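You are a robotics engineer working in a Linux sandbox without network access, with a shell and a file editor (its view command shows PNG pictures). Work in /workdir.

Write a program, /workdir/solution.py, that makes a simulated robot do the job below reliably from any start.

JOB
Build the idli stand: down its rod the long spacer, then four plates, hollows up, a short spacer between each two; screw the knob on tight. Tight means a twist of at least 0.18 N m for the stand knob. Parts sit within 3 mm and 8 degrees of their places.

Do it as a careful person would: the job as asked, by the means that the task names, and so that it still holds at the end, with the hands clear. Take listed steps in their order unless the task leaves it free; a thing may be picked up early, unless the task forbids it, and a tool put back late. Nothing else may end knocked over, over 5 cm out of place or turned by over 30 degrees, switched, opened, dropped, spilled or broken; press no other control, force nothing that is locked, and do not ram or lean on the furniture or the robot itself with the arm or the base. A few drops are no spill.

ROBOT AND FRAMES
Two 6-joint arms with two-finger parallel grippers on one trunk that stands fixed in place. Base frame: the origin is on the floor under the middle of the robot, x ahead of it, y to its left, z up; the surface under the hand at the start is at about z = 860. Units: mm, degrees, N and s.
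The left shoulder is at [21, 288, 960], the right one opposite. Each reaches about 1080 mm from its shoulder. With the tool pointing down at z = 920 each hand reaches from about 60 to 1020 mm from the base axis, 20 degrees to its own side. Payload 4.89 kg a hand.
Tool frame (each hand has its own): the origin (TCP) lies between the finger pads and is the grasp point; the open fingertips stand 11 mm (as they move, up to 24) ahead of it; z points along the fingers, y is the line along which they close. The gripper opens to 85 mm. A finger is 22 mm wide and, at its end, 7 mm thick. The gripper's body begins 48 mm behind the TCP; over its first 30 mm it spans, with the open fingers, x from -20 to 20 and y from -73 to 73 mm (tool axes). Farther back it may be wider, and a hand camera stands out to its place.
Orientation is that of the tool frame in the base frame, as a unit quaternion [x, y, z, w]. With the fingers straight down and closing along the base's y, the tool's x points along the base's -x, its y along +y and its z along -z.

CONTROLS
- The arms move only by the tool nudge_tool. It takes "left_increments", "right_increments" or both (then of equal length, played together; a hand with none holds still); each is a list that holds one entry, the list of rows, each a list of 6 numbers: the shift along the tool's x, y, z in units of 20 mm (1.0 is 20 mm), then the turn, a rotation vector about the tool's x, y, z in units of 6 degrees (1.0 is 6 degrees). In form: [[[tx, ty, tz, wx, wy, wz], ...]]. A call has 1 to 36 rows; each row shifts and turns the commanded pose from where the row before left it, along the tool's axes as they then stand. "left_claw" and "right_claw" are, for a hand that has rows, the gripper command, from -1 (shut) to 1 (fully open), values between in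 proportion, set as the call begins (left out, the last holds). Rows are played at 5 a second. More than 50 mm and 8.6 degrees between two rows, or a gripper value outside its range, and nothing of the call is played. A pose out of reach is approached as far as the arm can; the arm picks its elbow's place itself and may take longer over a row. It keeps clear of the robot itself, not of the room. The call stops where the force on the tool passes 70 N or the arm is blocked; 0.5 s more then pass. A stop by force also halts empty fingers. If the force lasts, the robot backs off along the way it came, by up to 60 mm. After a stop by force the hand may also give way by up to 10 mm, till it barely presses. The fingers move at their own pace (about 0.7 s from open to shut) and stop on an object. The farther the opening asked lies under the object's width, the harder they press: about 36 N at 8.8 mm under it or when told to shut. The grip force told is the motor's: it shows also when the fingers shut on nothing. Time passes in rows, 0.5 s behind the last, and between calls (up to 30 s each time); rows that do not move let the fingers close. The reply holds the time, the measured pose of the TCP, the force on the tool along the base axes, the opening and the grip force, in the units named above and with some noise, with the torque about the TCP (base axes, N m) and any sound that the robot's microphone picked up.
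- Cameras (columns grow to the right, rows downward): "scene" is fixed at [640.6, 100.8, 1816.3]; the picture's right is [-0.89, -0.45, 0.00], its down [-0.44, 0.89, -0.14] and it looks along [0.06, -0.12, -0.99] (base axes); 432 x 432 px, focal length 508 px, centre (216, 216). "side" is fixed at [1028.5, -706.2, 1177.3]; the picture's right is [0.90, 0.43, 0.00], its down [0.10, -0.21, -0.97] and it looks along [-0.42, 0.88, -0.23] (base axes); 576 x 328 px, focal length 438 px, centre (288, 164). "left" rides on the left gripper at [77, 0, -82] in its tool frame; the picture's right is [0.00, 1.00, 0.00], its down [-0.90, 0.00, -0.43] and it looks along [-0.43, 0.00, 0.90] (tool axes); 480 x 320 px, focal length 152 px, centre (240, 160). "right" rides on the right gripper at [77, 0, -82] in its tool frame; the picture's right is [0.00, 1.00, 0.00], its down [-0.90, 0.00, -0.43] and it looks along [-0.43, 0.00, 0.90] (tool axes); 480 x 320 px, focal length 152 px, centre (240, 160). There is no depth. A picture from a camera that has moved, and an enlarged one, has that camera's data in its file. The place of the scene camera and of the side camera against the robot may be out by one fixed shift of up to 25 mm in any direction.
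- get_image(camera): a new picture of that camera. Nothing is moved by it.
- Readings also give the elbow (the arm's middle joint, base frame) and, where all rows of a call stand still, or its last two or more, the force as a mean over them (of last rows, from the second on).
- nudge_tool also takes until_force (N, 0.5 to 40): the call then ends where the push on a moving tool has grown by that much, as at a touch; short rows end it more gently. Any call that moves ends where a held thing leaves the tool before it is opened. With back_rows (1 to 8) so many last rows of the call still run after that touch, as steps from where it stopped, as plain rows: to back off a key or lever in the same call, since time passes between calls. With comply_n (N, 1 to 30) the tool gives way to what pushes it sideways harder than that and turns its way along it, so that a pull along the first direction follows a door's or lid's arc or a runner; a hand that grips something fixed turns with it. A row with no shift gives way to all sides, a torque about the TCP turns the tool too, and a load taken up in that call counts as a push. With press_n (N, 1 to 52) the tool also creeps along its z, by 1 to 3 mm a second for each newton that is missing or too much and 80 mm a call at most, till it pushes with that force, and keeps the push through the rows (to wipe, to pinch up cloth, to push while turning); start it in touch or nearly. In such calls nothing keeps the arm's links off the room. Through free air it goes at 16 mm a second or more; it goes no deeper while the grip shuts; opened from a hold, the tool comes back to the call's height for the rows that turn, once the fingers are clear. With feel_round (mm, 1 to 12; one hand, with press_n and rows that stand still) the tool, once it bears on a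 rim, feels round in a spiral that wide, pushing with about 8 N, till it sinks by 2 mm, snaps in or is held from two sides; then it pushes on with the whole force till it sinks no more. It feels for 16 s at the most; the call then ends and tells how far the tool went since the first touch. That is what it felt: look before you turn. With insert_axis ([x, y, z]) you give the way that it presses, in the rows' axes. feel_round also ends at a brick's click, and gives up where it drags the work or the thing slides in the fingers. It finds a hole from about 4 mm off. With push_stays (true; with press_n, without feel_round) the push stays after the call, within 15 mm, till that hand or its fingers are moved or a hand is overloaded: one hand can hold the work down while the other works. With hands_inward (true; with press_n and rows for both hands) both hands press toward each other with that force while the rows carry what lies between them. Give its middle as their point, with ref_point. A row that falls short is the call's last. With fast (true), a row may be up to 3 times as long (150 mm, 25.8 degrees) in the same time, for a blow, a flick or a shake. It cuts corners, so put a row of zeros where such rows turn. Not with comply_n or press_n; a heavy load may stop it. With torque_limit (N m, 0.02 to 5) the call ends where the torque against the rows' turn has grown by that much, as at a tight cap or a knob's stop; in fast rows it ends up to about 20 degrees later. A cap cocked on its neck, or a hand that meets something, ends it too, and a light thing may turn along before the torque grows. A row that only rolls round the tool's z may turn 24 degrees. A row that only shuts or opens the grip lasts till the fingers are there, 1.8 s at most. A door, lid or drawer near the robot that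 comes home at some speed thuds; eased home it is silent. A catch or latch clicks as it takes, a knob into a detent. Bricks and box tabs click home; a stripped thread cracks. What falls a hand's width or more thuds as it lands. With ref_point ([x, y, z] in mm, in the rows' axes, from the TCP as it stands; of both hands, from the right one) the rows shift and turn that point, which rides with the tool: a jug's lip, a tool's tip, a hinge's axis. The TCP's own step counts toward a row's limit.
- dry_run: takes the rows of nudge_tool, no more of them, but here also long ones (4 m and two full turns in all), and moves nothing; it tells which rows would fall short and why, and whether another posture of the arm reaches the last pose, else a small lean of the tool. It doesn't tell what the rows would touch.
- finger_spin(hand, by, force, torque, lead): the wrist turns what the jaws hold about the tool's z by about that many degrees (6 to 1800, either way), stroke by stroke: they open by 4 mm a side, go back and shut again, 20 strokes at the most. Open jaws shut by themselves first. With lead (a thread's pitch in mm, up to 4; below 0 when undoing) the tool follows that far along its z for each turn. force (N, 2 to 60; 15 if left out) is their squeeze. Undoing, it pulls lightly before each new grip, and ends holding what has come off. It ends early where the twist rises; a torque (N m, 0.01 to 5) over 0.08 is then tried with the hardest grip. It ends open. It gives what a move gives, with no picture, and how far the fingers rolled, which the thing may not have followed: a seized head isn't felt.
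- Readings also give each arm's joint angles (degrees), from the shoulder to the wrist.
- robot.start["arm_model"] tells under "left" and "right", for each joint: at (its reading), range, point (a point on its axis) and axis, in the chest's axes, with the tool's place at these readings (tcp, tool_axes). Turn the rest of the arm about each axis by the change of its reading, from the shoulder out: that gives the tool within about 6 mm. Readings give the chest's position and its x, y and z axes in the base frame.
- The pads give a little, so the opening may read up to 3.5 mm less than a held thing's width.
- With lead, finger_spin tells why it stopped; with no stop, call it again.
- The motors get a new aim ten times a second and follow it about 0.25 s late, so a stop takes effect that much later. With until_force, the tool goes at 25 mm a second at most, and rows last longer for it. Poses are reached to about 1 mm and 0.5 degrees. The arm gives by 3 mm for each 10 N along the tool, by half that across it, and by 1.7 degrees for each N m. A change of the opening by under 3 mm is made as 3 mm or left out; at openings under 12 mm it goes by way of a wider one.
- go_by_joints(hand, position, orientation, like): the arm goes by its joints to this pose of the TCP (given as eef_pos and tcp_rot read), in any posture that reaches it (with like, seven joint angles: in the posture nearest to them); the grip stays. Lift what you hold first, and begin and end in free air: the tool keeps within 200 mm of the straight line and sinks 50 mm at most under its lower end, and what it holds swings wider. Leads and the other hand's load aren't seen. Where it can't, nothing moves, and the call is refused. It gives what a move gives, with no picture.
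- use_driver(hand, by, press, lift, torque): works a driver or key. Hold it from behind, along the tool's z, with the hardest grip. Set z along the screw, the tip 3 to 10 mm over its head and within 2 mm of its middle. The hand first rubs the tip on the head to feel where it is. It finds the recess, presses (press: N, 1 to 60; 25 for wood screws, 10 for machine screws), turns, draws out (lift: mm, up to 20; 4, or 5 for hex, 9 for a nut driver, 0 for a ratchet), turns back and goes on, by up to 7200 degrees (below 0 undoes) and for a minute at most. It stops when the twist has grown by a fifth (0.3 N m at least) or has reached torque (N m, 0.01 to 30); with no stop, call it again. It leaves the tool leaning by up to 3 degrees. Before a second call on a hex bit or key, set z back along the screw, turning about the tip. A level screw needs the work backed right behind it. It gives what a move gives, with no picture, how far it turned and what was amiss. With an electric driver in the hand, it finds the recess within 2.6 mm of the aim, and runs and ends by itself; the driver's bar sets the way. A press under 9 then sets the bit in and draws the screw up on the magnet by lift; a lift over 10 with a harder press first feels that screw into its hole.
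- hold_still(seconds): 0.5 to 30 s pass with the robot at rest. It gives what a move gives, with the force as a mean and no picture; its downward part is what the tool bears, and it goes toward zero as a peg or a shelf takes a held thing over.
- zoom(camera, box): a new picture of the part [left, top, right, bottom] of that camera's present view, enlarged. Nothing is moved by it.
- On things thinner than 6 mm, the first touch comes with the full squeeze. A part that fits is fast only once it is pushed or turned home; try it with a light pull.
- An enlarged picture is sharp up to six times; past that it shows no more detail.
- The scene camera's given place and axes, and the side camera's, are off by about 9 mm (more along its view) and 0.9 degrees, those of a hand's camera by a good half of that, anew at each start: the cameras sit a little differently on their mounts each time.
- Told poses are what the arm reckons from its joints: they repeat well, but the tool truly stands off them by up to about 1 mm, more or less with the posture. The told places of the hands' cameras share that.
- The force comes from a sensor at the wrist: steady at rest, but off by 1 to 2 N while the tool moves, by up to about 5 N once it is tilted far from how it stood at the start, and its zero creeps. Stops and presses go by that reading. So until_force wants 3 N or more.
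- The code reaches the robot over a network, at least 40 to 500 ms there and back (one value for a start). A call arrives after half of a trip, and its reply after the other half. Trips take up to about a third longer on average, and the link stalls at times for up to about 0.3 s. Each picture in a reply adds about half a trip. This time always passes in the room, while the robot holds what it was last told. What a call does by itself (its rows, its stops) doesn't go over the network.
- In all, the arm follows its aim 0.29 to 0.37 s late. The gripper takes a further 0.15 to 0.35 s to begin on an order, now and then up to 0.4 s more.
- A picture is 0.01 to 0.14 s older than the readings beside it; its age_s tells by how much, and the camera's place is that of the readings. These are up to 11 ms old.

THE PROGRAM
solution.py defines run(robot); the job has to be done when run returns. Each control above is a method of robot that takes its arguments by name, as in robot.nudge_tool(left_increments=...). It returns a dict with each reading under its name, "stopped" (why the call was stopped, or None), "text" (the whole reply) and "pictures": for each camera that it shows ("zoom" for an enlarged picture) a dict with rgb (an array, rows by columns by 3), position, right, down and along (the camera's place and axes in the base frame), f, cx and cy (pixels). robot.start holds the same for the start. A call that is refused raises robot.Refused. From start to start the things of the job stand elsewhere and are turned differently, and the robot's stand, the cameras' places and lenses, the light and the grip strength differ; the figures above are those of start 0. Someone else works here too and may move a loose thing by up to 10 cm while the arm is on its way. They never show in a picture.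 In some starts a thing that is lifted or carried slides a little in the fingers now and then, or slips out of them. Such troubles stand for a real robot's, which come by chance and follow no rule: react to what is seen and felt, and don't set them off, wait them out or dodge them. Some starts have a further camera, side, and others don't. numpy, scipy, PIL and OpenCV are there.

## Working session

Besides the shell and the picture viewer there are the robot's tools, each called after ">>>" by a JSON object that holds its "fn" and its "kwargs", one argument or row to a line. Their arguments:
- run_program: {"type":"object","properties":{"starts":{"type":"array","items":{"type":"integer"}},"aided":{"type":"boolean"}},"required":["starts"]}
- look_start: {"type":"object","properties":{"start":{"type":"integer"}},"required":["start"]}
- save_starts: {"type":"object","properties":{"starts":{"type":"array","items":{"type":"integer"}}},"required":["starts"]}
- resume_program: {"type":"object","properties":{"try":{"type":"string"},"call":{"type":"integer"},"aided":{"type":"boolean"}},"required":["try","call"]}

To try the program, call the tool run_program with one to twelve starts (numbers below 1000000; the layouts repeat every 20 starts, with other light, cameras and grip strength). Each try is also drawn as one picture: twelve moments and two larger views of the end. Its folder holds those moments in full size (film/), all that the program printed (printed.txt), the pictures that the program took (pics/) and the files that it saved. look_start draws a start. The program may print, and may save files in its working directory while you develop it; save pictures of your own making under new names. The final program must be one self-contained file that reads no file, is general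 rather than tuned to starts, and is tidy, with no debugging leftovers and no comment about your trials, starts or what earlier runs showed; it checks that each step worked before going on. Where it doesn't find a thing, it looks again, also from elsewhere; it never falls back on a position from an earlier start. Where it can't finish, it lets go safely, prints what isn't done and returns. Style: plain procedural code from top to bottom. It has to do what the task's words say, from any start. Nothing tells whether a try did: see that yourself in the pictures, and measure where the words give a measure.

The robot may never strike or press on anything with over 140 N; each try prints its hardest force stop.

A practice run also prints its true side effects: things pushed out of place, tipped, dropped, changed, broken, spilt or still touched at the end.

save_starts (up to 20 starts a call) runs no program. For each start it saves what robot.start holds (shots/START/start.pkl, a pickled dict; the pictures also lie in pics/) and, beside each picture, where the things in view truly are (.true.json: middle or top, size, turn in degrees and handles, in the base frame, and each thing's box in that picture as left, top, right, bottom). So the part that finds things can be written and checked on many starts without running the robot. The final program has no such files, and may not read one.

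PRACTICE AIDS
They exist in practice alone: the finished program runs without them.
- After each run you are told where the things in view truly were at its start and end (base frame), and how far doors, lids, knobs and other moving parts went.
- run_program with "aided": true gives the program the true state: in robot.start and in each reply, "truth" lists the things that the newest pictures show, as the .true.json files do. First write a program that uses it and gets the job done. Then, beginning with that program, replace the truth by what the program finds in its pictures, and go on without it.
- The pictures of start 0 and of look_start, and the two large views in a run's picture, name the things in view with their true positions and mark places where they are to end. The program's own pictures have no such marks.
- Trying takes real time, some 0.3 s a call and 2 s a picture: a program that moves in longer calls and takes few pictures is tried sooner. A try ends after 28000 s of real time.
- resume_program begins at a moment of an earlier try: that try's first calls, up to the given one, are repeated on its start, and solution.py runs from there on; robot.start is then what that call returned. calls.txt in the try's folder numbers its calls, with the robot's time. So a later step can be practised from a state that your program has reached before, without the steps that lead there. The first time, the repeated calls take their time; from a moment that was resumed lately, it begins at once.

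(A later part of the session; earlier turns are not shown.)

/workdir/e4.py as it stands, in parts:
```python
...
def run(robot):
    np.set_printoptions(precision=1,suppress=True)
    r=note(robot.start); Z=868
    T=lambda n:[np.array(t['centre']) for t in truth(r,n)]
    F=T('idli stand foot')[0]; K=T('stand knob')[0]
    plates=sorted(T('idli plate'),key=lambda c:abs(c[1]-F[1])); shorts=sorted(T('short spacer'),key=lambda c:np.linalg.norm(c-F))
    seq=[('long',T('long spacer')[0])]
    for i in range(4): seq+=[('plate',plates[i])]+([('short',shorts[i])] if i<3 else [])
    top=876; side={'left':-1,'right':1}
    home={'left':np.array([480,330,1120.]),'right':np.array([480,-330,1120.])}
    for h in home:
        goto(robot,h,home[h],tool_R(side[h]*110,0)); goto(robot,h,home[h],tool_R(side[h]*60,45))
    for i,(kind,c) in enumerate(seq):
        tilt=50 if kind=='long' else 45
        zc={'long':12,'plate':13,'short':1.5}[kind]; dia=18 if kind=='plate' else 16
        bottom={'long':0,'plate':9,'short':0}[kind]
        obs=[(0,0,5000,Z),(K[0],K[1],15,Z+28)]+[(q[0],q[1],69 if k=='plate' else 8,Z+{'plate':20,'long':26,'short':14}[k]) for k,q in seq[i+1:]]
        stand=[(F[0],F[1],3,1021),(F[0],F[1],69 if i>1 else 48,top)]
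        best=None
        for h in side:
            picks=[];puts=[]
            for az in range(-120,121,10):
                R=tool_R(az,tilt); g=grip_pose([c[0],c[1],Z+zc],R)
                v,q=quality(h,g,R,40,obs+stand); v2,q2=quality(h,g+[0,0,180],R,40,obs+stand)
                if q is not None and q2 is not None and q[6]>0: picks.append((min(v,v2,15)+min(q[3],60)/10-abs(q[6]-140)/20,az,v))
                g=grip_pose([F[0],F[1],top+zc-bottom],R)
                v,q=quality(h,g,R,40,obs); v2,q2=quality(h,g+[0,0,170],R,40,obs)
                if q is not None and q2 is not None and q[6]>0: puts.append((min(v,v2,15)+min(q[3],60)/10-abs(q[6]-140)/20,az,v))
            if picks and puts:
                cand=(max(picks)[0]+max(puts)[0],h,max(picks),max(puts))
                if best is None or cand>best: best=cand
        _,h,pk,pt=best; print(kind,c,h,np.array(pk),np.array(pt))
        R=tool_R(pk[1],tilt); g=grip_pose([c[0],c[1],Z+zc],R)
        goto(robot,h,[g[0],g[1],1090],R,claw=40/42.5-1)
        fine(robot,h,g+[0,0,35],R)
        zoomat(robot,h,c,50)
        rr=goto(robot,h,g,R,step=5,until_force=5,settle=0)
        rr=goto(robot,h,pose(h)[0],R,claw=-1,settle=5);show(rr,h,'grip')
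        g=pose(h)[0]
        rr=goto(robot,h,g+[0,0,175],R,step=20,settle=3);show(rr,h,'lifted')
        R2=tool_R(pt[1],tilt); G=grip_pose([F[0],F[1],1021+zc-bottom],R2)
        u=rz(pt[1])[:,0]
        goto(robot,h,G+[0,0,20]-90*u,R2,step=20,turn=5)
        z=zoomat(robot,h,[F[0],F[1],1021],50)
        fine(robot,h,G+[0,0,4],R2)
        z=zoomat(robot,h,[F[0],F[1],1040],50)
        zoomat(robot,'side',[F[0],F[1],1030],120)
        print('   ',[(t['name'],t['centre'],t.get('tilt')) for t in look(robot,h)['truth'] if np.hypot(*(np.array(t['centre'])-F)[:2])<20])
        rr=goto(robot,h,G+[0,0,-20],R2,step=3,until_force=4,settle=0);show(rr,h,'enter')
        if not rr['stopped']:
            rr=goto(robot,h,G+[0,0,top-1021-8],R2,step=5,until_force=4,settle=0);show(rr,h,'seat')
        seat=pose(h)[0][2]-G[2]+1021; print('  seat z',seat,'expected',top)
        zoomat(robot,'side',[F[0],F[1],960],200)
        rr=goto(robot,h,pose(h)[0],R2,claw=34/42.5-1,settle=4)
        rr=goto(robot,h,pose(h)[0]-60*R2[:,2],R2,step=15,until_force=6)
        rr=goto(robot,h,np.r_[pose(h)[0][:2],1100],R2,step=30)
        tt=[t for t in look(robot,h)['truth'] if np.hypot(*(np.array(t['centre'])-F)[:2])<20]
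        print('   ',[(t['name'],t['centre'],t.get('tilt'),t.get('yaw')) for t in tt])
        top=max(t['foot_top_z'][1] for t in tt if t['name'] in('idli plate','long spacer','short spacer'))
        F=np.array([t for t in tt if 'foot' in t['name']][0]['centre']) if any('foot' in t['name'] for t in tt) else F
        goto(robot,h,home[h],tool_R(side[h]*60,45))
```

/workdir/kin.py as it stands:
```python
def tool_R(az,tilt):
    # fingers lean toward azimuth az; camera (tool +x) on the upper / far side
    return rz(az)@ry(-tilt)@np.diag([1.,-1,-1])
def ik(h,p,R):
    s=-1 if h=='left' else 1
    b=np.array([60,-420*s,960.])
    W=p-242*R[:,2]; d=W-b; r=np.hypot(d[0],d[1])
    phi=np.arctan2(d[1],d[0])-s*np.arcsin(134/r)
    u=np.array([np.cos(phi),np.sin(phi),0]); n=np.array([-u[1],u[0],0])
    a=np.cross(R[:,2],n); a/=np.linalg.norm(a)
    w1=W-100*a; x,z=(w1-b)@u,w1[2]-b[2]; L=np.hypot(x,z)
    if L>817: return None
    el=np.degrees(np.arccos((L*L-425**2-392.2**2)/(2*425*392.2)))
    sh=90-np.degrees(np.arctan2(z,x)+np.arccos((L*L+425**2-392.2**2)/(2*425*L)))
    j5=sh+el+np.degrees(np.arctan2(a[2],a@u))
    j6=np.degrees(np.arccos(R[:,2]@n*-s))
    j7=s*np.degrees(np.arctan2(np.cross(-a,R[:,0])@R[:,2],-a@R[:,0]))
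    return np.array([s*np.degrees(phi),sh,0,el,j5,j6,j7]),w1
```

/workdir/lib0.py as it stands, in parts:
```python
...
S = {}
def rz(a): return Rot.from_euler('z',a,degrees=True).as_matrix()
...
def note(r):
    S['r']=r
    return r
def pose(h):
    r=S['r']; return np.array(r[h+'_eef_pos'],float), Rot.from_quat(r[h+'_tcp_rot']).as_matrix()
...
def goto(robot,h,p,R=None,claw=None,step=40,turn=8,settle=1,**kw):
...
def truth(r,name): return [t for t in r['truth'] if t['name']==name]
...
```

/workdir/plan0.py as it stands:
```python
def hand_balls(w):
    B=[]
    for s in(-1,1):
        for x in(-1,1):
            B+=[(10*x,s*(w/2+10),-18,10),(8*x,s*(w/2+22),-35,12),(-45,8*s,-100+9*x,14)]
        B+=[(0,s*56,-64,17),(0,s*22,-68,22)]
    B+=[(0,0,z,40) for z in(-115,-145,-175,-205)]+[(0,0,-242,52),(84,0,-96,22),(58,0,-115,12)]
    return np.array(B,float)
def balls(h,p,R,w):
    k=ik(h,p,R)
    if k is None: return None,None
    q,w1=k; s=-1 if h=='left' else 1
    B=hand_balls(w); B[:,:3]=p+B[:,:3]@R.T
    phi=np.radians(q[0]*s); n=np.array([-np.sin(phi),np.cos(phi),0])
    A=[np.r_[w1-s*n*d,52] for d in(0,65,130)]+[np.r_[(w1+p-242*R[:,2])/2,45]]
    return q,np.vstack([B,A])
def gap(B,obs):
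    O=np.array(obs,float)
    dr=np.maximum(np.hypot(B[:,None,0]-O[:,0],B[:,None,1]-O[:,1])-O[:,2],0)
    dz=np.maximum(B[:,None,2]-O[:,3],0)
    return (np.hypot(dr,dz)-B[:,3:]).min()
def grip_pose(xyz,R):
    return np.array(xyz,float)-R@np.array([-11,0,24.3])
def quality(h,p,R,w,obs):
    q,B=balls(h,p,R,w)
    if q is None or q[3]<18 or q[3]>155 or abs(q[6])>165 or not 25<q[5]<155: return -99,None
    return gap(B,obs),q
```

>>> {"fn": "resume_program", "kwargs": {
  "try": "runs/007_start6",
  "call": 249,
  "aided": true
}}

```text
start 6: the program ran to its end; ended at 767 s after 42 calls; force stops 0; side effects: none; picture: runs/008_start6/film.png
truly, at the start (base frame, mm): long spacer middle [725.0, 10.0, 881.0], turned -90.0 degrees; idli plate middle [700.0, 275.0, 880.0], turned -90.0 degrees; short spacer middle [665.0, -50.0, 875.0], turned -90.0 degrees; idli plate middle [850.0, 275.0, 880.0], turned -65.0 degrees; short spacer middle [665.0, -110.0, 875.0], turned -90.0 degrees; idli plate middle [850.0, 100.0, 880.0], turned -40.0 degrees; short spacer middle [665.0, 10.0, 875.0], turned -90.0 degrees; idli plate middle [850.0, -75.0, 880.0], turned -15.0 degrees; stand knob middle [736.0, -58.0, 882.0], turned -92.0 degrees; idli stand foot middle [700.0, 100.0, 944.0], turned -90.0 degrees; coconut half middle [690.0, -340.0, 885.0], turned -90.0 degrees; peanut meal bowl middle [650.0, -440.0, 879.0], turned -90.0 degrees; blue parts board middle [775.0, 100.0, 864.0], turned -90.0 degrees
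truly, at the end (base frame, mm): idli plate middle [698.0, 101.0, 940.0], turned 5.0 degrees; idli plate middle [697.0, 101.0, 970.0], turned 31.0 degrees; idli plate middle [697.0, 101.0, 910.0], turned 74.0 degrees; idli plate middle [697.0, 101.0, 1000.0], turned 107.0 degrees; stand knob middle [697.0, 101.0, 1026.0], turned 2.0 degrees; idli stand foot middle [697.0, 101.0, 944.0], turned 16.0 degrees; blue parts board middle [775.0, 100.0, 864.0], turned -90.0 degrees; peanut meal bowl middle [650.0, -440.0, 879.0], turned -90.0 degrees; coffee mill crank middle [1030.0, -60.0, 974.0], turned to 0.0 degrees (shut 0.0, open 360.0); coconut half middle [690.0, -340.0, 885.0], turned -90.0 degrees; rolling pin middle [800.0, 435.0, 879.0], turned -90.0 degrees; lime press lever middle [1105.0, 280.0, 1167.0], turned to 100.0 degrees (shut 0.0, open 100.0)
truly, parts that move: third top prep drawer slides from 0 (shut) to 290 (open) mm: 0 at the start, 0 to 0 on the way, 0 at the end; coffee mill crank turns from 0 (shut) to 360 (open) degrees: 0 at the start, 0 to 0 on the way, 0 at the end; coconut scraper crank turns from 0 (shut) to 360 (open) degrees: 0 at the start, 0 to 0 on the way, 0 at the end; lime press lever turns from 0 (shut) to 100 (open) degrees: 100 at the start, 100 to 100 on the way, 100 at the end
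, -57.8, 902.7] F [-0.3, 0.1, 0.5] T [-0.03, -0.03, 0.0] op 28.9 41.4 stop None
[25.9, 51.6, 0.0, 50.1, 101.6, 89.8, 125.7]
 449.0 [699.8, 101.5, 1062.2] F [-0.3, -0.8, 0.1] T [0.12, -0.05, 0.01] op 28.9 41.8 stop None
     T [(' plate', [700.0, 102.0, 999.0], 3.0, 0), ('d knob', [700.0, 101.0, 1041.0], -92.0, 0), ('d foot', [700.0, 102.0, 944.0], -90.0, 0)]
touch 454.3 [700.0, 102.2, 1052.6] F [-0.4, 0.1, 1.0] T [0.1, -0.03, -0.01] op 28.9 41.9 stop stopped in row 7 (left hand): the force on the tool changed by as much as was asked; the commanded pose now lies on the row's line, as far along as the tool got
    | stopped in row 7 (left hand): the force on the tool changed by as much as was asked; the commanded pose now lies on the row's line, as far along as the tool got
     T [(' plate', [700.0, 102.0, 999.0], 3.0, 0), ('d knob', [700.0, 102.0, 1032.0], -92.0, 0), ('d foot', [700.0, 102.0, 944.0], -90.0, 0)]
spin 523.9 [698.6, 101.9, 1051.4] F [0.3, -0.2, -0.6] T [0.03, 0.04, 0.01] op 42.2 0.0 stop None
    | fingers rolled: 1080.0
    | strokes: 7
     T [(' plate', [698.0, 101.0, 999.0], -43.0, 0), ('d knob', [698.0, 101.0, 1029.0], -90.0, 0), ('d foot', [698.0, 101.0, 944.0], -136.0, 0)]
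spin 595.2 [698.9, 102.1, 1049.4] F [-0.5, 0.4, 0.1] T [-0.05, -0.09, 0.0] op 42.2 0.1 stop None
    | fingers rolled: 990.0
    | strokes: 7
     T [(' plate', [700.0, 100.0, 1000.0], -63.0, 0), ('d knob', [700.0, 100.0, 1026.0], -1.0, 0), ('d foot', [700.0, 100.0, 944.0], -156.0, 0)]
spin 663.2 [696.3, 100.9, 1048.4] F [0.4, -0.8, 0.2] T [0.11, 0.06, -0.01] op 42.2 0.1 stop None
    | fingers rolled: 900.0
    | strokes: 6
     T [(' plate', [696.0, 101.0, 1000.0], -80.0, 0), ('d knob', [696.0, 101.0, 1026.0], 179.0, 0), ('d foot', [696.0, 101.0, 944.0], -172.0, 0)]
spin 730.1 [694.2, 100.0, 1049.2] F [-0.2, -0.1, 0.7] T [0.01, -0.02, -0.01] op 42.2 0.1 stop None
    | fingers rolled: 900.0
    | strokes: 6
     T [(' plate', [696.0, 101.0, 1000.0], 106.0, 0), ('d knob', [696.0, 101.0, 1026.0], 1.0, 0), ('d foot', [696.0, 101.0, 944.0], 14.0, 0)]
spin 763.0 [694.1, 100.0, 1049.0] F [-0.6, -0.4, 0.4] T [0.08, -0.09, 0.0] op 42.2 0.0 stop None
    | fingers rolled: 360.0
    | strokes: 3
     T [(' plate', [697.0, 101.0, 1000.0], 107.0, 0), ('d knob', [697.0, 101.0, 1026.0], 2.0, 0), ('d foot', [697.0, 101.0, 944.0], 16.0, 0)]
     T [(' plate', [697.0, 101.0, 1000.0], 107.0, 0), ('d knob', [697.0, 101.0, 1026.0], 2.0, 0), ('d foot', [697.0, 101.0, 944.0], 16.0, 0)]
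```

```bash
cd /workdir; sed -n '262,272p' runs/008_start6/calls.txt; cat > e6.py <<'E'
def tr(robot,cam='side'):
    t=robot.get_image(camera=cam)['truth']
    return [(q['name'][-4:],[int(v) for v in q['centre']],q.get('yaw')) for q in t if q['name'] in('stand knob','idli stand foot')]
def sh(r,tag):
    h='left'; print(tag,r['clock'],r[h+'_eef_pos'],'F',r[h+'_force'],'Tz',r[h+'_wrist_torque'][2],'op',r[h+'_opening'],'J7',r['left_joint angles'][6],(r['stopped'] or '')[:60],end=' ')
    base=('clock','left_','right_','chest','right joints','left joints','stopped')
    print([l[:150] for l in r['text'].split('\n') if not l.startswith(base)],end=' ')
def roll(robot,a,step,**kw):
    n=int(np.ceil(abs(a)/step)); return note(robot.nudge_tool(left_increments=[[[0,0,0,0,0,a/n/6]]*n],**kw))
def run(robot):
    np.set_printoptions(precision=1,suppress=True)
    r=note(robot.start); h='left'
    if 'left_eef_pos' not in r: r=note(robot.hold_still(seconds=.5))
    sh(r,'start');print(tr(robot))
    r=roll(robot,30,10);sh(r,'dir');print(tr(robot))
    sgn=1 if r['left_joint angles'][6]>125 else -1
    first=True
    for k in range(9):
        j=r['left_joint angles'][6]
        if not first:
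            r=roll(robot,1,24,left_claw=40/42.5-1); r=note(robot.nudge_tool(left_increments=[[[0]*6]*2]))
        r=roll(robot,sgn*(-160*sgn-j),24)
        r=note(robot.nudge_tool(left_increments=[[[0]*6]*4],left_claw=-1)); first=False
        r=roll(robot,320,15,press_n=10,torque_limit=0.15);sh(r,f'stroke{k}');print(tr(robot))
        if r['stopped']: break
    j=r['left_joint angles'][6]
    r=roll(robot,1,24,left_claw=40/42.5-1); r=note(robot.nudge_tool(left_increments=[[[0]*6]*2]))
    r=roll(robot,sgn*(-100*sgn-j),24)
    r=note(robot.nudge_tool(left_increments=[[[0]*6]*4],left_claw=-1));sh(r,'regrip');print(tr(robot))
    for P in (10,20,30):
        for k in range(4):
            r=roll(robot,6,2,press_n=P,push_stays=True);sh(r,f'P{P}');print(tr(robot))
E
cat lib0.py kin.py plan0.py e6.py > solution.py
```

```text
262 450.0 s get_image
263 450.6 s zoom
264 451.2 s get_image
265 451.8 s zoom
266 454.3 s nudge_tool
267 454.6 s get_image
268 455.2 s get_image
269 455.9 s zoom
270 523.9 s finger_spin
271 524.3 s get_image
272 524.9 s get_image
```

>>> {"fn": "resume_program", "kwargs": {
  "try": "runs/008_start6",
  "call": 266,
  "aided": true
}}

```text
start 6: the program ran to its end; ended at 600 s after 72 calls; force stops 0; side effects: idli plate is still touched; idli knob is still touched; picture: runs/009_start6/film.png
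truly, at the start (base frame, mm): long spacer middle [725.0, 10.0, 881.0], turned -90.0 degrees; idli plate middle [700.0, 275.0, 880.0], turned -90.0 degrees; short spacer middle [665.0, -50.0, 875.0], turned -90.0 degrees; idli plate middle [850.0, 275.0, 880.0], turned -65.0 degrees; short spacer middle [665.0, -110.0, 875.0], turned -90.0 degrees; idli plate middle [850.0, 100.0, 880.0], turned -40.0 degrees; short spacer middle [665.0, 10.0, 875.0], turned -90.0 degrees; idli plate middle [850.0, -75.0, 880.0], turned -15.0 degrees; stand knob middle [736.0, -58.0, 882.0], turned -92.0 degrees; idli stand foot middle [700.0, 100.0, 944.0], turned -90.0 degrees; coconut half middle [690.0, -340.0, 885.0], turned -90.0 degrees; peanut meal bowl middle [650.0, -440.0, 879.0], turned -90.0 degrees; blue parts board middle [775.0, 100.0, 864.0], turned -90.0 degrees
truly, at the end (base frame, mm): idli plate middle [701.0, 101.0, 940.0], turned -102.0 degrees; idli plate middle [701.0, 102.0, 970.0], turned -81.0 degrees; idli plate middle [701.0, 102.0, 910.0], turned -32.0 degrees; idli plate middle [701.0, 101.0, 1000.0], turned -175.0 degrees; stand knob middle [701.0, 101.0, 1026.0], turned 51.0 degrees; idli stand foot middle [701.0, 101.0, 944.0], turned -90.0 degrees; blue parts board middle [775.0, 100.0, 864.0], turned -90.0 degrees; coffee mill crank middle [1030.0, -60.0, 974.0], turned to 0.0 degrees (shut 0.0, open 360.0); peanut meal bowl middle [650.0, -440.0, 879.0], turned -90.0 degrees; rolling pin middle [800.0, 435.0, 879.0], turned -90.0 degrees; third top prep drawer middle [490.0, 235.0, 717.0], slid to 0.0 (shut 0.0, open 290.0); coconut half middle [690.0, -340.0, 885.0], turned -90.0 degrees; bowl of roasted peanuts middle [1090.0, 150.0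, 875.0], turned -90.0 degrees; coconut scraper crank middle [910.0, -277.0, 970.0], turned to 0.0 degrees (shut 0.0, open 360.0)
truly, parts that move: third top prep drawer slides from 0 (shut) to 290 (open) mm: 0 at the start, 0 to 0 on the way, 0 at the end; coconut scraper crank turns from 0 (shut) to 360 (open) degrees: 0 at the start, 0 to 0 on the way, 0 at the end; coffee mill crank turns from 0 (shut) to 360 (open) degrees: 0 at the start, 0 to 0 on the way, 0 at the end
, 944], -90.0)]
stroke4 532.3 [700.1, 101.8, 1029.9] F [-1.2, 0.0, 10.8] Tz 0.03 op 28.6 J7 -160.7  [] [('knob', [700, 102, 1027], 152.0), ('foot', [700, 102, 944], -90.0)]
stroke5 549.4 [700.4, 101.8, 1023.9] F [-0.9, 0.4, 9.7] Tz 0.03 op 27.9 J7 -161.2  [] [('knob', [700, 102, 1026], -169.0), ('foot', [700, 102, 944], -91.0)]
stroke6 563.6 [700.5, 101.8, 1023.3] F [-0.3, 0.1, 0.9] Tz -0.1 op 27.9 J7 90.4 stopped in row 6 (left hand): the torque grew by the amount  [] [('knob', [701, 102, 1026], 123.0), ('foot', [701, 102, 944], -90.0)]
regrip 571.4 [700.5, 101.8, 1023.6] F [-0.1, 0.1, 0.4] Tz -0.01 op 28.6 J7 99.6  [] [('knob', [701, 102, 1026], 123.0), ('foot', [701, 102, 944], -90.0)]
P10 573.7 [700.5, 101.8, 1023.6] F [-0.6, 0.1, 10.6] Tz 0.03 op 28.6 J7 93.4  [] [('knob', [701, 102, 1026], 117.0), ('foot', [701, 102, 944], -90.0)]
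P10 576.0 [700.5, 101.8, 1023.6] F [-1.1, 0.6, 9.9] Tz 0.03 op 28.6 J7 87.6  [] [('knob', [701, 102, 1026], 111.0), ('foot', [701, 102, 944], -90.0)]
P10 578.2 [700.6, 101.7, 1023.5] F [-1.7, 1.2, 9.4] Tz 0.04 op 28.6 J7 81.5  [] [('knob', [701, 102, 1026], 105.0), ('foot', [701, 102, 944], -90.0)]
P10 580.5 [700.6, 101.7, 1023.5] F [-1.2, 0.3, 11.6] Tz 0.03 op 28.6 J7 75.7  [] [('knob', [701, 102, 1026], 99.0), ('foot', [701, 102, 944], -90.0)]
P20 582.9 [700.7, 101.7, 1023.5] F [-2.8, 2.0, 18.7] Tz 0.05 op 28.6 J7 69.8  [] [('knob', [701, 102, 1026], 93.0), ('foot', [701, 102, 944], -90.0)]
P20 585.1 [700.7, 101.6, 1023.5] F [-3.0, 1.3, 19.1] Tz 0.04 op 28.6 J7 63.6  [] [('knob', [701, 102, 1026], 87.0), ('foot', [701, 102, 944], -90.0)]
P20 587.4 [700.8, 101.6, 1023.4] F [-2.8, 0.9, 19.9] Tz 0.04 op 28.6 J7 57.7  [] [('knob', [701, 102, 1026], 81.0), ('foot', [701, 102, 944], -90.0)]
P20 589.7 [700.8, 101.6, 1023.4] F [-3.5, 1.9, 19.9] Tz 0.02 op 28.6 J7 51.8  [] [('knob', [701, 101, 1026], 75.0), ('foot', [701, 102, 944], -90.0)]
P30 592.0 [700.9, 101.5, 1023.4] F [-4.3, 1.9, 28.8] Tz 0.03 op 28.6 J7 45.8  [] [('knob', [701, 101, 1026], 69.0), ('foot', [701, 101, 944], -90.0)]
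P30 594.2 [701.0, 101.5, 1023.4] F [-4.7, 1.6, 30.2] Tz 0.05 op 28.6 J7 39.6  [] [('knob', [701, 101, 1026], 63.0), ('foot', [701, 101, 944], -90.0)]
P30 596.5 [701.1, 101.5, 1023.2] F [-4.3, 2.1, 28.9] Tz 0.04 op 28.6 J7 33.7  [] [('knob', [701, 101, 1026], 57.0), ('foot', [701, 101, 944], -90.0)]
P30 598.9 [701.1, 101.5, 1023.2] F [-1.9, -0.3, 31.1] Tz 0.03 op 28.6 J7 27.7  [] [('knob', [701, 101, 1026], 51.0), ('foot', [701, 101, 944], -90.0)]
```

```bash
cd /workdir; cat $(ls -d runs/* | tail -1)/printed.txt | cut -c1-330
```

```text
start 454.3 [700.1, 102.2, 1052.7] F [-0.4, 0.1, 1.0] Tz -0.01 op 28.9 J7 115.4 stopped in row 7 (left hand): the force on the tool changed  [] [('knob', [700, 102, 1032], -92.0), ('foot', [700, 102, 944], -90.0)]
dir 456.5 [700.3, 102.4, 1052.6] F [0.2, 0.0, -0.3] Tz 0.03 op 28.9 J7 85.8  [] [('knob', [700, 102, 1032], -121.0), ('foot', [700, 102, 944], -90.0)]
stroke0 466.5 [700.2, 102.4, 1051.7] F [-0.8, 0.2, 9.5] Tz 0.03 op 28.9 J7 -160.2  [] [('knob', [700, 102, 1031], -7.0), ('foot', [700, 102, 944], -90.0)]
stroke1 483.1 [700.2, 102.0, 1046.0] F [0.5, 1.1, 8.0] Tz 0.02 op 28.6 J7 -161.1  [] [('knob', [700, 102, 1030], 33.0), ('foot', [700, 102, 944], -90.0)]
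stroke2 499.4 [700.2, 102.3, 1041.1] F [-1.4, 0.3, 9.5] Tz 0.03 op 28.9 J7 -160.9  [] [('knob', [700, 102, 1029], 73.0), ('foot', [700, 102, 944], -90.0)]
stroke3 515.7 [700.3, 101.7, 1034.8] F [-0.8, 0.2, 9.4] Tz 0.02 op 28.6 J7 -161.4  [] [('knob', [700, 102, 1028], 112.0), ('foot', [700, 102, 944], -90.0)]
stroke4 532.3 [700.1, 101.8, 1029.9] F [-1.2, 0.0, 10.8] Tz 0.03 op 28.6 J7 -160.7  [] [('knob', [700, 102, 1027], 152.0), ('foot', [700, 102, 944], -90.0)]
stroke5 549.4 [700.4, 101.8, 1023.9] F [-0.9, 0.4, 9.7] Tz 0.03 op 27.9 J7 -161.2  [] [('knob', [700, 102, 1026], -169.0), ('foot', [700, 102, 944], -91.0)]
stroke6 563.6 [700.5, 101.8, 1023.3] F [-0.3, 0.1, 0.9] Tz -0.1 op 27.9 J7 90.4 stopped in row 6 (left hand): the torque grew by the amount  [] [('knob', [701, 102, 1026], 123.0), ('foot', [701, 102, 944], -90.0)]
regrip 571.4 [700.5, 101.8, 1023.6] F [-0.1, 0.1, 0.4] Tz -0.01 op 28.6 J7 99.6  [] [('knob', [701, 102, 1026], 123.0), ('foot', [701, 102, 944], -90.0)]
P10 573.7 [700.5, 101.8, 1023.6] F [-0.6, 0.1, 10.6] Tz 0.03 op 28.6 J7 93.4  [] [('knob', [701, 102, 1026], 117.0), ('foot', [701, 102, 944], -90.0)]
P10 576.0 [700.5, 101.8, 1023.6] F [-1.1, 0.6, 9.9] Tz 0.03 op 28.6 J7 87.6  [] [('knob', [701, 102, 1026], 111.0), ('foot', [701, 102, 944], -90.0)]
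P10 578.2 [700.6, 101.7, 1023.5] F [-1.7, 1.2, 9.4] Tz 0.04 op 28.6 J7 81.5  [] [('knob', [701, 102, 1026], 105.0), ('foot', [701, 102, 944], -90.0)]
P10 580.5 [700.6, 101.7, 1023.5] F [-1.2, 0.3, 11.6] Tz 0.03 op 28.6 J7 75.7  [] [('knob', [701, 102, 1026], 99.0), ('foot', [701, 102, 944], -90.0)]
P20 582.9 [700.7, 101.7, 1023.5] F [-2.8, 2.0, 18.7] Tz 0.05 op 28.6 J7 69.8  [] [('knob', [701, 102, 1026], 93.0), ('foot', [701, 102, 944], -90.0)]
P20 585.1 [700.7, 101.6, 1023.5] F [-3.0, 1.3, 19.1] Tz 0.04 op 28.6 J7 63.6  [] [('knob', [701, 102, 1026], 87.0), ('foot', [701, 102, 944], -90.0)]
P20 587.4 [700.8, 101.6, 1023.4] F [-2.8, 0.9, 19.9] Tz 0.04 op 28.6 J7 57.7  [] [('knob', [701, 102, 1026], 81.0), ('foot', [701, 102, 944], -90.0)]
P20 589.7 [700.8, 101.6, 1023.4] F [-3.5, 1.9, 19.9] Tz 0.02 op 28.6 J7 51.8  [] [('knob', [701, 101, 1026], 75.0), ('foot', [701, 102, 944], -90.0)]
P30 592.0 [700.9, 101.5, 1023.4] F [-4.3, 1.9, 28.8] Tz 0.03 op 28.6 J7 45.8  [] [('knob', [701, 101, 1026], 69.0), ('foot', [701, 101, 944], -90.0)]
P30 594.2 [701.0, 101.5, 1023.4] F [-4.7, 1.6, 30.2] Tz 0.05 op 28.6 J7 39.6  [] [('knob', [701, 101, 1026], 63.0), ('foot', [701, 101, 944], -90.0)]
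P30 596.5 [701.1, 101.5, 1023.2] F [-4.3, 2.1, 28.9] Tz 0.04 op 28.6 J7 33.7  [] [('knob', [701, 101, 1026], 57.0), ('foot', [701, 101, 944], -90.0)]
P30 598.9 [701.1, 101.5, 1023.2] F [-1.9, -0.3, 31.1] Tz 0.03 op 28.6 J7 27.7  [] [('knob', [701, 101, 1026], 51.0), ('foot', [701, 101, 944], -90.0)]
```

```bash
cd /workdir; python3 - <<'E'
s=open('e6.py').read()
s=s[:s.index('def run')]+'''
def run(robot):
    np.set_printoptions(precision=1,suppress=True)
    r=note(robot.start); h='left'
    z0=r['left_eef_pos'][2]; turned=0
    def nud(rows,**kw): return note(robot.nudge_tool(left_increments=[rows],**kw))
    def regrip(log,j7):
        r=nud([[0]*6]*4,left_claw=40/42.5-1)
        if log: sh(r,' opened');print()
        r=roll(robot,r['left_joint angles'][6]-j7,24)
        if log: sh(r,' back');print()
        r=nud([[0,0,(r['left_eef_pos'][2]-(z0-turned/360))/20,0,0,0]])
        r=nud([[0]*6],left_claw=-1)
        if log: sh(r,' shut');print(r['left_finger_force'])
        return r
    for k in range(10):
        j=r['left_joint angles'][6]
        r=roll(robot,j+160,15,press_n=10,torque_limit=0.12);sh(r,f'stroke{k}');print(tr(robot))
        turned+=j-r['left_joint angles'][6]
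        if r['stopped']: break
        r=regrip(k<2,160)
    r=regrip(True,120);print(turned,tr(robot))
    for P in (10,20,30):
        for k in range(5):
            r=roll(robot,4,2,press_n=P,push_stays=True);sh(r,f'P{P}');print(tr(robot))
'''
open('e6.py','w').write(s)
E
cat lib0.py kin.py plan0.py e6.py > solution.py
```

```text
(no output)
```

>>> {"fn": "resume_program", "kwargs": {
  "try": "runs/008_start6",
  "call": 266,
  "aided": true
}}

```text
start 6: the program ran to its end; ended at 599 s after 73 calls; force stops 0; side effects: idli knob is still touched; picture: runs/010_start6/film.png
truly, at the start (base frame, mm): long spacer middle [725.0, 10.0, 881.0], turned -90.0 degrees; idli plate middle [700.0, 275.0, 880.0], turned -90.0 degrees; short spacer middle [665.0, -50.0, 875.0], turned -90.0 degrees; idli plate middle [850.0, 275.0, 880.0], turned -65.0 degrees; short spacer middle [665.0, -110.0, 875.0], turned -90.0 degrees; idli plate middle [850.0, 100.0, 880.0], turned -40.0 degrees; short spacer middle [665.0, 10.0, 875.0], turned -90.0 degrees; idli plate middle [850.0, -75.0, 880.0], turned -15.0 degrees; stand knob middle [736.0, -58.0, 882.0], turned -92.0 degrees; idli stand foot middle [700.0, 100.0, 944.0], turned -90.0 degrees; coconut half middle [690.0, -340.0, 885.0], turned -90.0 degrees; peanut meal bowl middle [650.0, -440.0, 879.0], turned -90.0 degrees; blue parts board middle [775.0, 100.0, 864.0], turned -90.0 degrees
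truly, at the end (base frame, mm): idli plate middle [701.0, 101.0, 940.0], turned -107.0 degrees; idli plate middle [701.0, 102.0, 970.0], turned -81.0 degrees; idli plate middle [701.0, 102.0, 910.0], turned -37.0 degrees; idli plate middle [701.0, 101.0, 1000.0], turned -5.0 degrees; stand knob middle [701.0, 101.0, 1026.0], turned -133.0 degrees; idli stand foot middle [701.0, 101.0, 944.0], turned -96.0 degrees; blue parts board middle [775.0, 100.0, 864.0], turned -90.0 degrees; coffee mill crank middle [1030.0, -60.0, 974.0], turned to 0.0 degrees (shut 0.0, open 360.0); peanut meal bowl middle [650.0, -440.0, 879.0], turned -90.0 degrees; rolling pin middle [800.0, 435.0, 879.0], turned -90.0 degrees; coconut half middle [690.0, -340.0, 885.0], turned -90.0 degrees; third top prep drawer middle [490.0, 235.0, 717.0], slid to 0.0 (shut 0.0, open 290.0); bowl of roasted peanuts middle [1090.0, 150.0, 875.0], turned -90.0 degrees; coconut scraper crank middle [910.0, -277.0, 970.0], turned to 0.0 degrees (shut 0.0, open 360.0)
truly, parts that move: coffee mill crank turns from 0 (shut) to 360 (open) degrees: 0 at the start, 0 to 0 on the way, 0 at the end; third top prep drawer slides from 0 (shut) to 290 (open) mm: 0 at the start, 0 to 0 on the way, 0 at the end; coconut scraper crank turns from 0 (shut) to 360 (open) degrees: 0 at the start, 0 to 0 on the way, 0 at the end
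-0.4, -0.3, 0.0] Tz -0.01 op 40.5 J7 119.7  [] 
 shut 566.8 [700.2, 101.7, 1046.8] F [-0.1, -0.4, 0.1] Tz -0.01 op 28.9 J7 119.6  [] 41.8
2159.2 [('knob', [700, 102, 1026], -90.0), ('foot', [700, 102, 944], -88.0)]
P10 569.0 [700.2, 101.7, 1046.8] F [-1.7, -0.2, 11.6] Tz 0.15 op 28.9 J7 116.3  [] [('knob', [700, 102, 1026], -94.0), ('foot', [700, 102, 944], -88.0)]
P10 571.1 [700.3, 101.7, 1046.8] F [-1.4, 0.2, 9.5] Tz 0.17 op 28.9 J7 112.2  [] [('knob', [700, 102, 1026], -98.0), ('foot', [700, 102, 944], -89.0)]
P10 573.2 [700.3, 101.7, 1046.8] F [-1.0, -0.2, 10.4] Tz 0.18 op 28.9 J7 108.3  [] [('knob', [700, 102, 1026], -102.0), ('foot', [700, 102, 944], -89.0)]
P10 575.3 [700.6, 101.7, 1046.8] F [-0.2, 0.4, 10.0] Tz 0.2 op 28.9 J7 104.4  [] [('knob', [701, 102, 1026], -106.0), ('foot', [701, 102, 944], -90.0)]
P10 577.4 [700.6, 101.6, 1046.8] F [-0.9, 0.3, 9.3] Tz 0.22 op 28.9 J7 100.3  [] [('knob', [701, 102, 1026], -110.0), ('foot', [701, 102, 944], -91.0)]
P20 579.5 [700.7, 101.7, 1046.7] F [-1.4, 1.3, 19.6] Tz 0.27 op 28.9 J7 96.4  [] [('knob', [701, 102, 1026], -113.0), ('foot', [701, 102, 944], -91.0)]
P20 581.5 [700.8, 101.6, 1046.7] F [-2.6, 0.8, 21.1] Tz 0.28 op 28.9 J7 92.5  [] [('knob', [701, 102, 1026], -117.0), ('foot', [701, 102, 944], -91.0)]
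P20 583.7 [701.2, 101.9, 1046.4] F [-2.2, 1.4, 18.9] Tz 0.28 op 28.9 J7 88.5  [] [('knob', [701, 102, 1026], -121.0), ('foot', [701, 102, 944], -92.0)]
P20 585.8 [701.3, 101.4, 1046.3] F [0.0, -1.1, 18.9] Tz 0.34 op 28.9 J7 84.4  [] [('knob', [701, 101, 1026], -124.0), ('foot', [701, 101, 944], -94.0)]
P20 587.8 [701.1, 101.6, 1046.3] F [-0.5, -1.0, 18.8] Tz 0.31 op 28.9 J7 80.5  [] [('knob', [701, 101, 1026], -128.0), ('foot', [701, 101, 944], -95.0)]
P30 589.9 [701.2, 101.7, 1045.9] F [-0.4, -0.8, 28.5] Tz 0.38 op 28.9 J7 76.6  [] [('knob', [701, 101, 1026], -130.0), ('foot', [701, 101, 944], -96.0)]
P30 592.0 [701.2, 101.8, 1045.9] F [-1.0, -0.6, 28.0] Tz 0.41 op 28.6 J7 72.7  [] [('knob', [701, 101, 1026], -132.0), ('foot', [701, 101, 944], -96.0)]
P30 594.0 [701.2, 101.7, 1044.4] F [-0.4, -0.2, 27.2] Tz 0.21 op 28.9 J7 68.3  [] [('knob', [701, 101, 1026], -133.0), ('foot', [701, 101, 944], -96.0)]
P30 596.1 [701.0, 101.5, 1042.9] F [1.7, -0.3, 25.5] Tz 0.23 op 28.9 J7 64.5  [] [('knob', [701, 101, 1026], -133.0), ('foot', [701, 101, 944], -96.0)]
P30 598.2 [701.0, 101.6, 1040.9] F [1.7, 0.6, 25.3] Tz 0.18 op 28.9 J7 60.4  [] [('knob', [701, 101, 1026], -133.0), ('foot', [701, 101, 944], -96.0)]
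```

```bash
cd /workdir; cat $(ls -d runs/* | tail -1)/printed.txt | cut -c1-230 | head -18
```

```text
stroke0 459.5 [700.0, 102.3, 1051.8] F [-0.7, 0.5, 9.6] Tz 0.03 op 28.9 J7 -159.5  [] [('knob', [700, 102, 1031], -6.0), ('foot', [700, 102, 944], -90.0)]
 opened 462.8 [700.0, 102.2, 1051.8] F [0.1, -0.2, 0.3] Tz 0.01 op 40.5 J7 -159.6  [] 
 back 466.7 [700.1, 101.7, 1047.2] F [0.0, 0.1, -0.7] Tz 0.01 op 40.5 J7 159.9  [] 
 shut 469.9 [700.1, 102.0, 1052.0] F [0.8, -0.2, 0.7] Tz -0.04 op 28.9 J7 159.8  [] 41.9
stroke1 476.3 [700.3, 102.1, 1051.1] F [1.4, 1.5, 9.5] Tz 0.03 op 28.9 J7 -159.7  [] [('knob', [700, 102, 1030], 34.0), ('foot', [700, 102, 944], -90.0)]
 opened 479.6 [700.2, 101.9, 1051.2] F [0.4, -0.1, -0.8] Tz 0.0 op 40.1 J7 -159.9  [] 
 back 483.5 [699.8, 101.7, 1046.1] F [-0.4, -0.7, 0.0] Tz 0.01 op 40.5 J7 159.8  [] 
 shut 486.6 [700.1, 101.9, 1051.2] F [0.7, 0.4, -0.4] Tz 0.0 op 28.9 J7 159.8  [] 41.9
stroke2 492.1 [700.3, 102.0, 1050.2] F [-0.9, 0.8, 10.8] Tz 0.03 op 28.9 J7 -159.7  [] [('knob', [700, 102, 1029], 74.0), ('foot', [700, 102, 944], -90.0)]
stroke3 509.4 [700.1, 101.7, 1049.4] F [0.6, 0.2, 9.6] Tz 0.04 op 28.9 J7 -159.6  [] [('knob', [700, 102, 1028], 115.0), ('foot', [700, 102, 944], -91.0)]
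stroke4 525.2 [699.8, 101.7, 1048.0] F [-0.9, -0.2, 9.0] Tz 0.02 op 28.9 J7 -160.0  [] [('knob', [700, 102, 1027], 155.0), ('foot', [700, 102, 944], -91.0)]
stroke5 541.0 [700.2, 101.5, 1047.7] F [-1.1, 0.2, 10.0] Tz 0.02 op 28.6 J7 -159.5  [] [('knob', [700, 102, 1027], -165.0), ('foot', [700, 102, 944], -91.0)]
stroke6 557.3 [700.4, 101.6, 1046.7] F [0.1, 0.9, 0.3] Tz -0.06 op 28.9 J7 -126.7 stopped in row 21 (left hand): the torque grew by the amount [] [('knob', [700, 102, 1026], -91.0), ('foot', [700, 102, 944], -89.0)]
 opened 560.3 [700.3, 101.6, 1046.7] F [-0.9, -0.1, 0.1] Tz 0.0 op 40.5 J7 -125.7  [] 
 back 563.6 [700.2, 101.7, 1046.7] F [-0.4, -0.3, 0.0] Tz -0.01 op 40.5 J7 119.7  [] 
 shut 566.8 [700.2, 101.7, 1046.8] F [-0.1, -0.4, 0.1] Tz -0.01 op 28.9 J7 119.6  [] 41.8
2159.2 [('knob', [700, 102, 1026], -90.0), ('foot', [700, 102, 944], -88.0)]
P10 569.0 [700.2, 101.7, 1046.8] F [-1.7, -0.2, 11.6] Tz 0.15 op 28.9 J7 116.3  [] [('knob', [700, 102, 1026], -94.0), ('foot', [700, 102, 944], -88.0)]
```

```bash
cd /workdir; python3 - <<'E'
s=open('e4.py').read()
s=s[s.index('def run'):]
a=s.index("        _,h,pk,pt=best")
s=s[:a]+'''        _,h,pk,pt=best
        name={'long':'long spacer','short':'short spacer','plate':'idli plate'}[kind]
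        def near(P,cams=None):
            t=[q for q in robot.get_image(camera=h)['truth'] if q['name']==name]
            if not t: return None
            return min(t,key=lambda q:np.linalg.norm(np.array(q['centre'])-P))
        def inhand(tag):
            p,R=pose(h); e=p+R@np.array([-11,0,24.3])+[0,0,{'long':13,'plate':12,'short':7}[kind]-zc]
            t=near(e); d=np.array(t['centre'])-e if t else None; op=S['r'][h+'_opening']
            if t is None or abs(d).max()>1.6 or t['tilt']>1 or op<12: print(i,kind,tag,S['r']['clock'],'d',d,t and t['tilt'],'op',op,'at',e,S['r']['stopped'])
            return op>12
        R=tool_R(pk[1],tilt); g=grip_pose([c[0],c[1],Z+zc],R)
        goto(robot,h,[g[0],g[1],1090],R,claw=40/42.5-1)
        for k in range(2):
            goto(robot,h,g+[0,0,35],R)
            t=near(c); 
            if np.linalg.norm(np.array(t['centre'])-c)<2: break
            print(i,kind,'MOVED',c,t['centre'],t['tilt']); c=np.array(t['centre']); g=grip_pose([c[0],c[1],t['foot_top_z'][0]+zc],R)
        rr=goto(robot,h,g,R,step=5,until_force=5,settle=0)
        rr=goto(robot,h,pose(h)[0],R,claw=-1,settle=5)
        if i==0: print('grip force',rr[h+'_finger_force'])
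        g=pose(h)[0]
        R2=tool_R(pt[1],tilt); u=rz(pt[1])[:,0]
        ok=True
        for tag in ('lift','carry','hover'):
            G=grip_pose([F[0],F[1],1021+zc-bottom],R2)
            if tag=='lift': goto(robot,h,g+[0,0,175],R,step=20,settle=3)
            if tag=='carry':
                goto(robot,h,G+[0,0,20]-105*u,R2,step=20,turn=5)
                f=[q for q in robot.get_image(camera=h)['truth'] if 'foot' in q['name']]
                if f:
                    if np.linalg.norm(F-f[0]['centre'])>4: print('FOOT MOVED',F,f[0]['centre'])
                    F=np.array(f[0]['centre'])
            if tag=='hover': goto(robot,h,G+[0,0,4],R2,step=20)
            if not inhand(tag):
                note(robot.hold_still(seconds=2)); print('   LOST',[l for l in rr['text'].split('\\n') if 'sound' in l],[(q['centre'],q['tilt']) for cam in (h,'scene') for q in robot.get_image(camera=cam)['truth'] if q['name']==name]); ok=False; break
        if ok:
            rr=goto(robot,h,G+[0,0,top-1021-8],R2,step=5,until_force=4,settle=0)
            seat=pose(h)[0][2]-G[2]+1021
            if abs(seat-top)>2: print(i,kind,'seat z',round(seat,1),'expected',top); inhand('seat')
            rr=goto(robot,h,pose(h)[0],R2,claw=34/42.5-1,settle=4)
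            rr=goto(robot,h,pose(h)[0]-60*R2[:,2],R2,step=15,until_force=6)
            top+={'long':26,'short':14,'plate':16}[kind]
        rr=goto(robot,h,np.r_[pose(h)[0][:2],1100],step=30)
        goto(robot,h,home[h],tool_R(side[h]*60,45))
'''
s=s.replace("top=876","top=880").replace("'plate':9,","'plate':8,")
s=s.replace("T=lambda n:[np.array(t['centre']) for t in truth(r,n)]","T=lambda n:[np.array(t['centre']) for t in truth(r,n)]")
open('e7.py','w').write(s)
E
cat lib0.py kin.py plan0.py e7.py > solution.py
```

```text
(no output)
```

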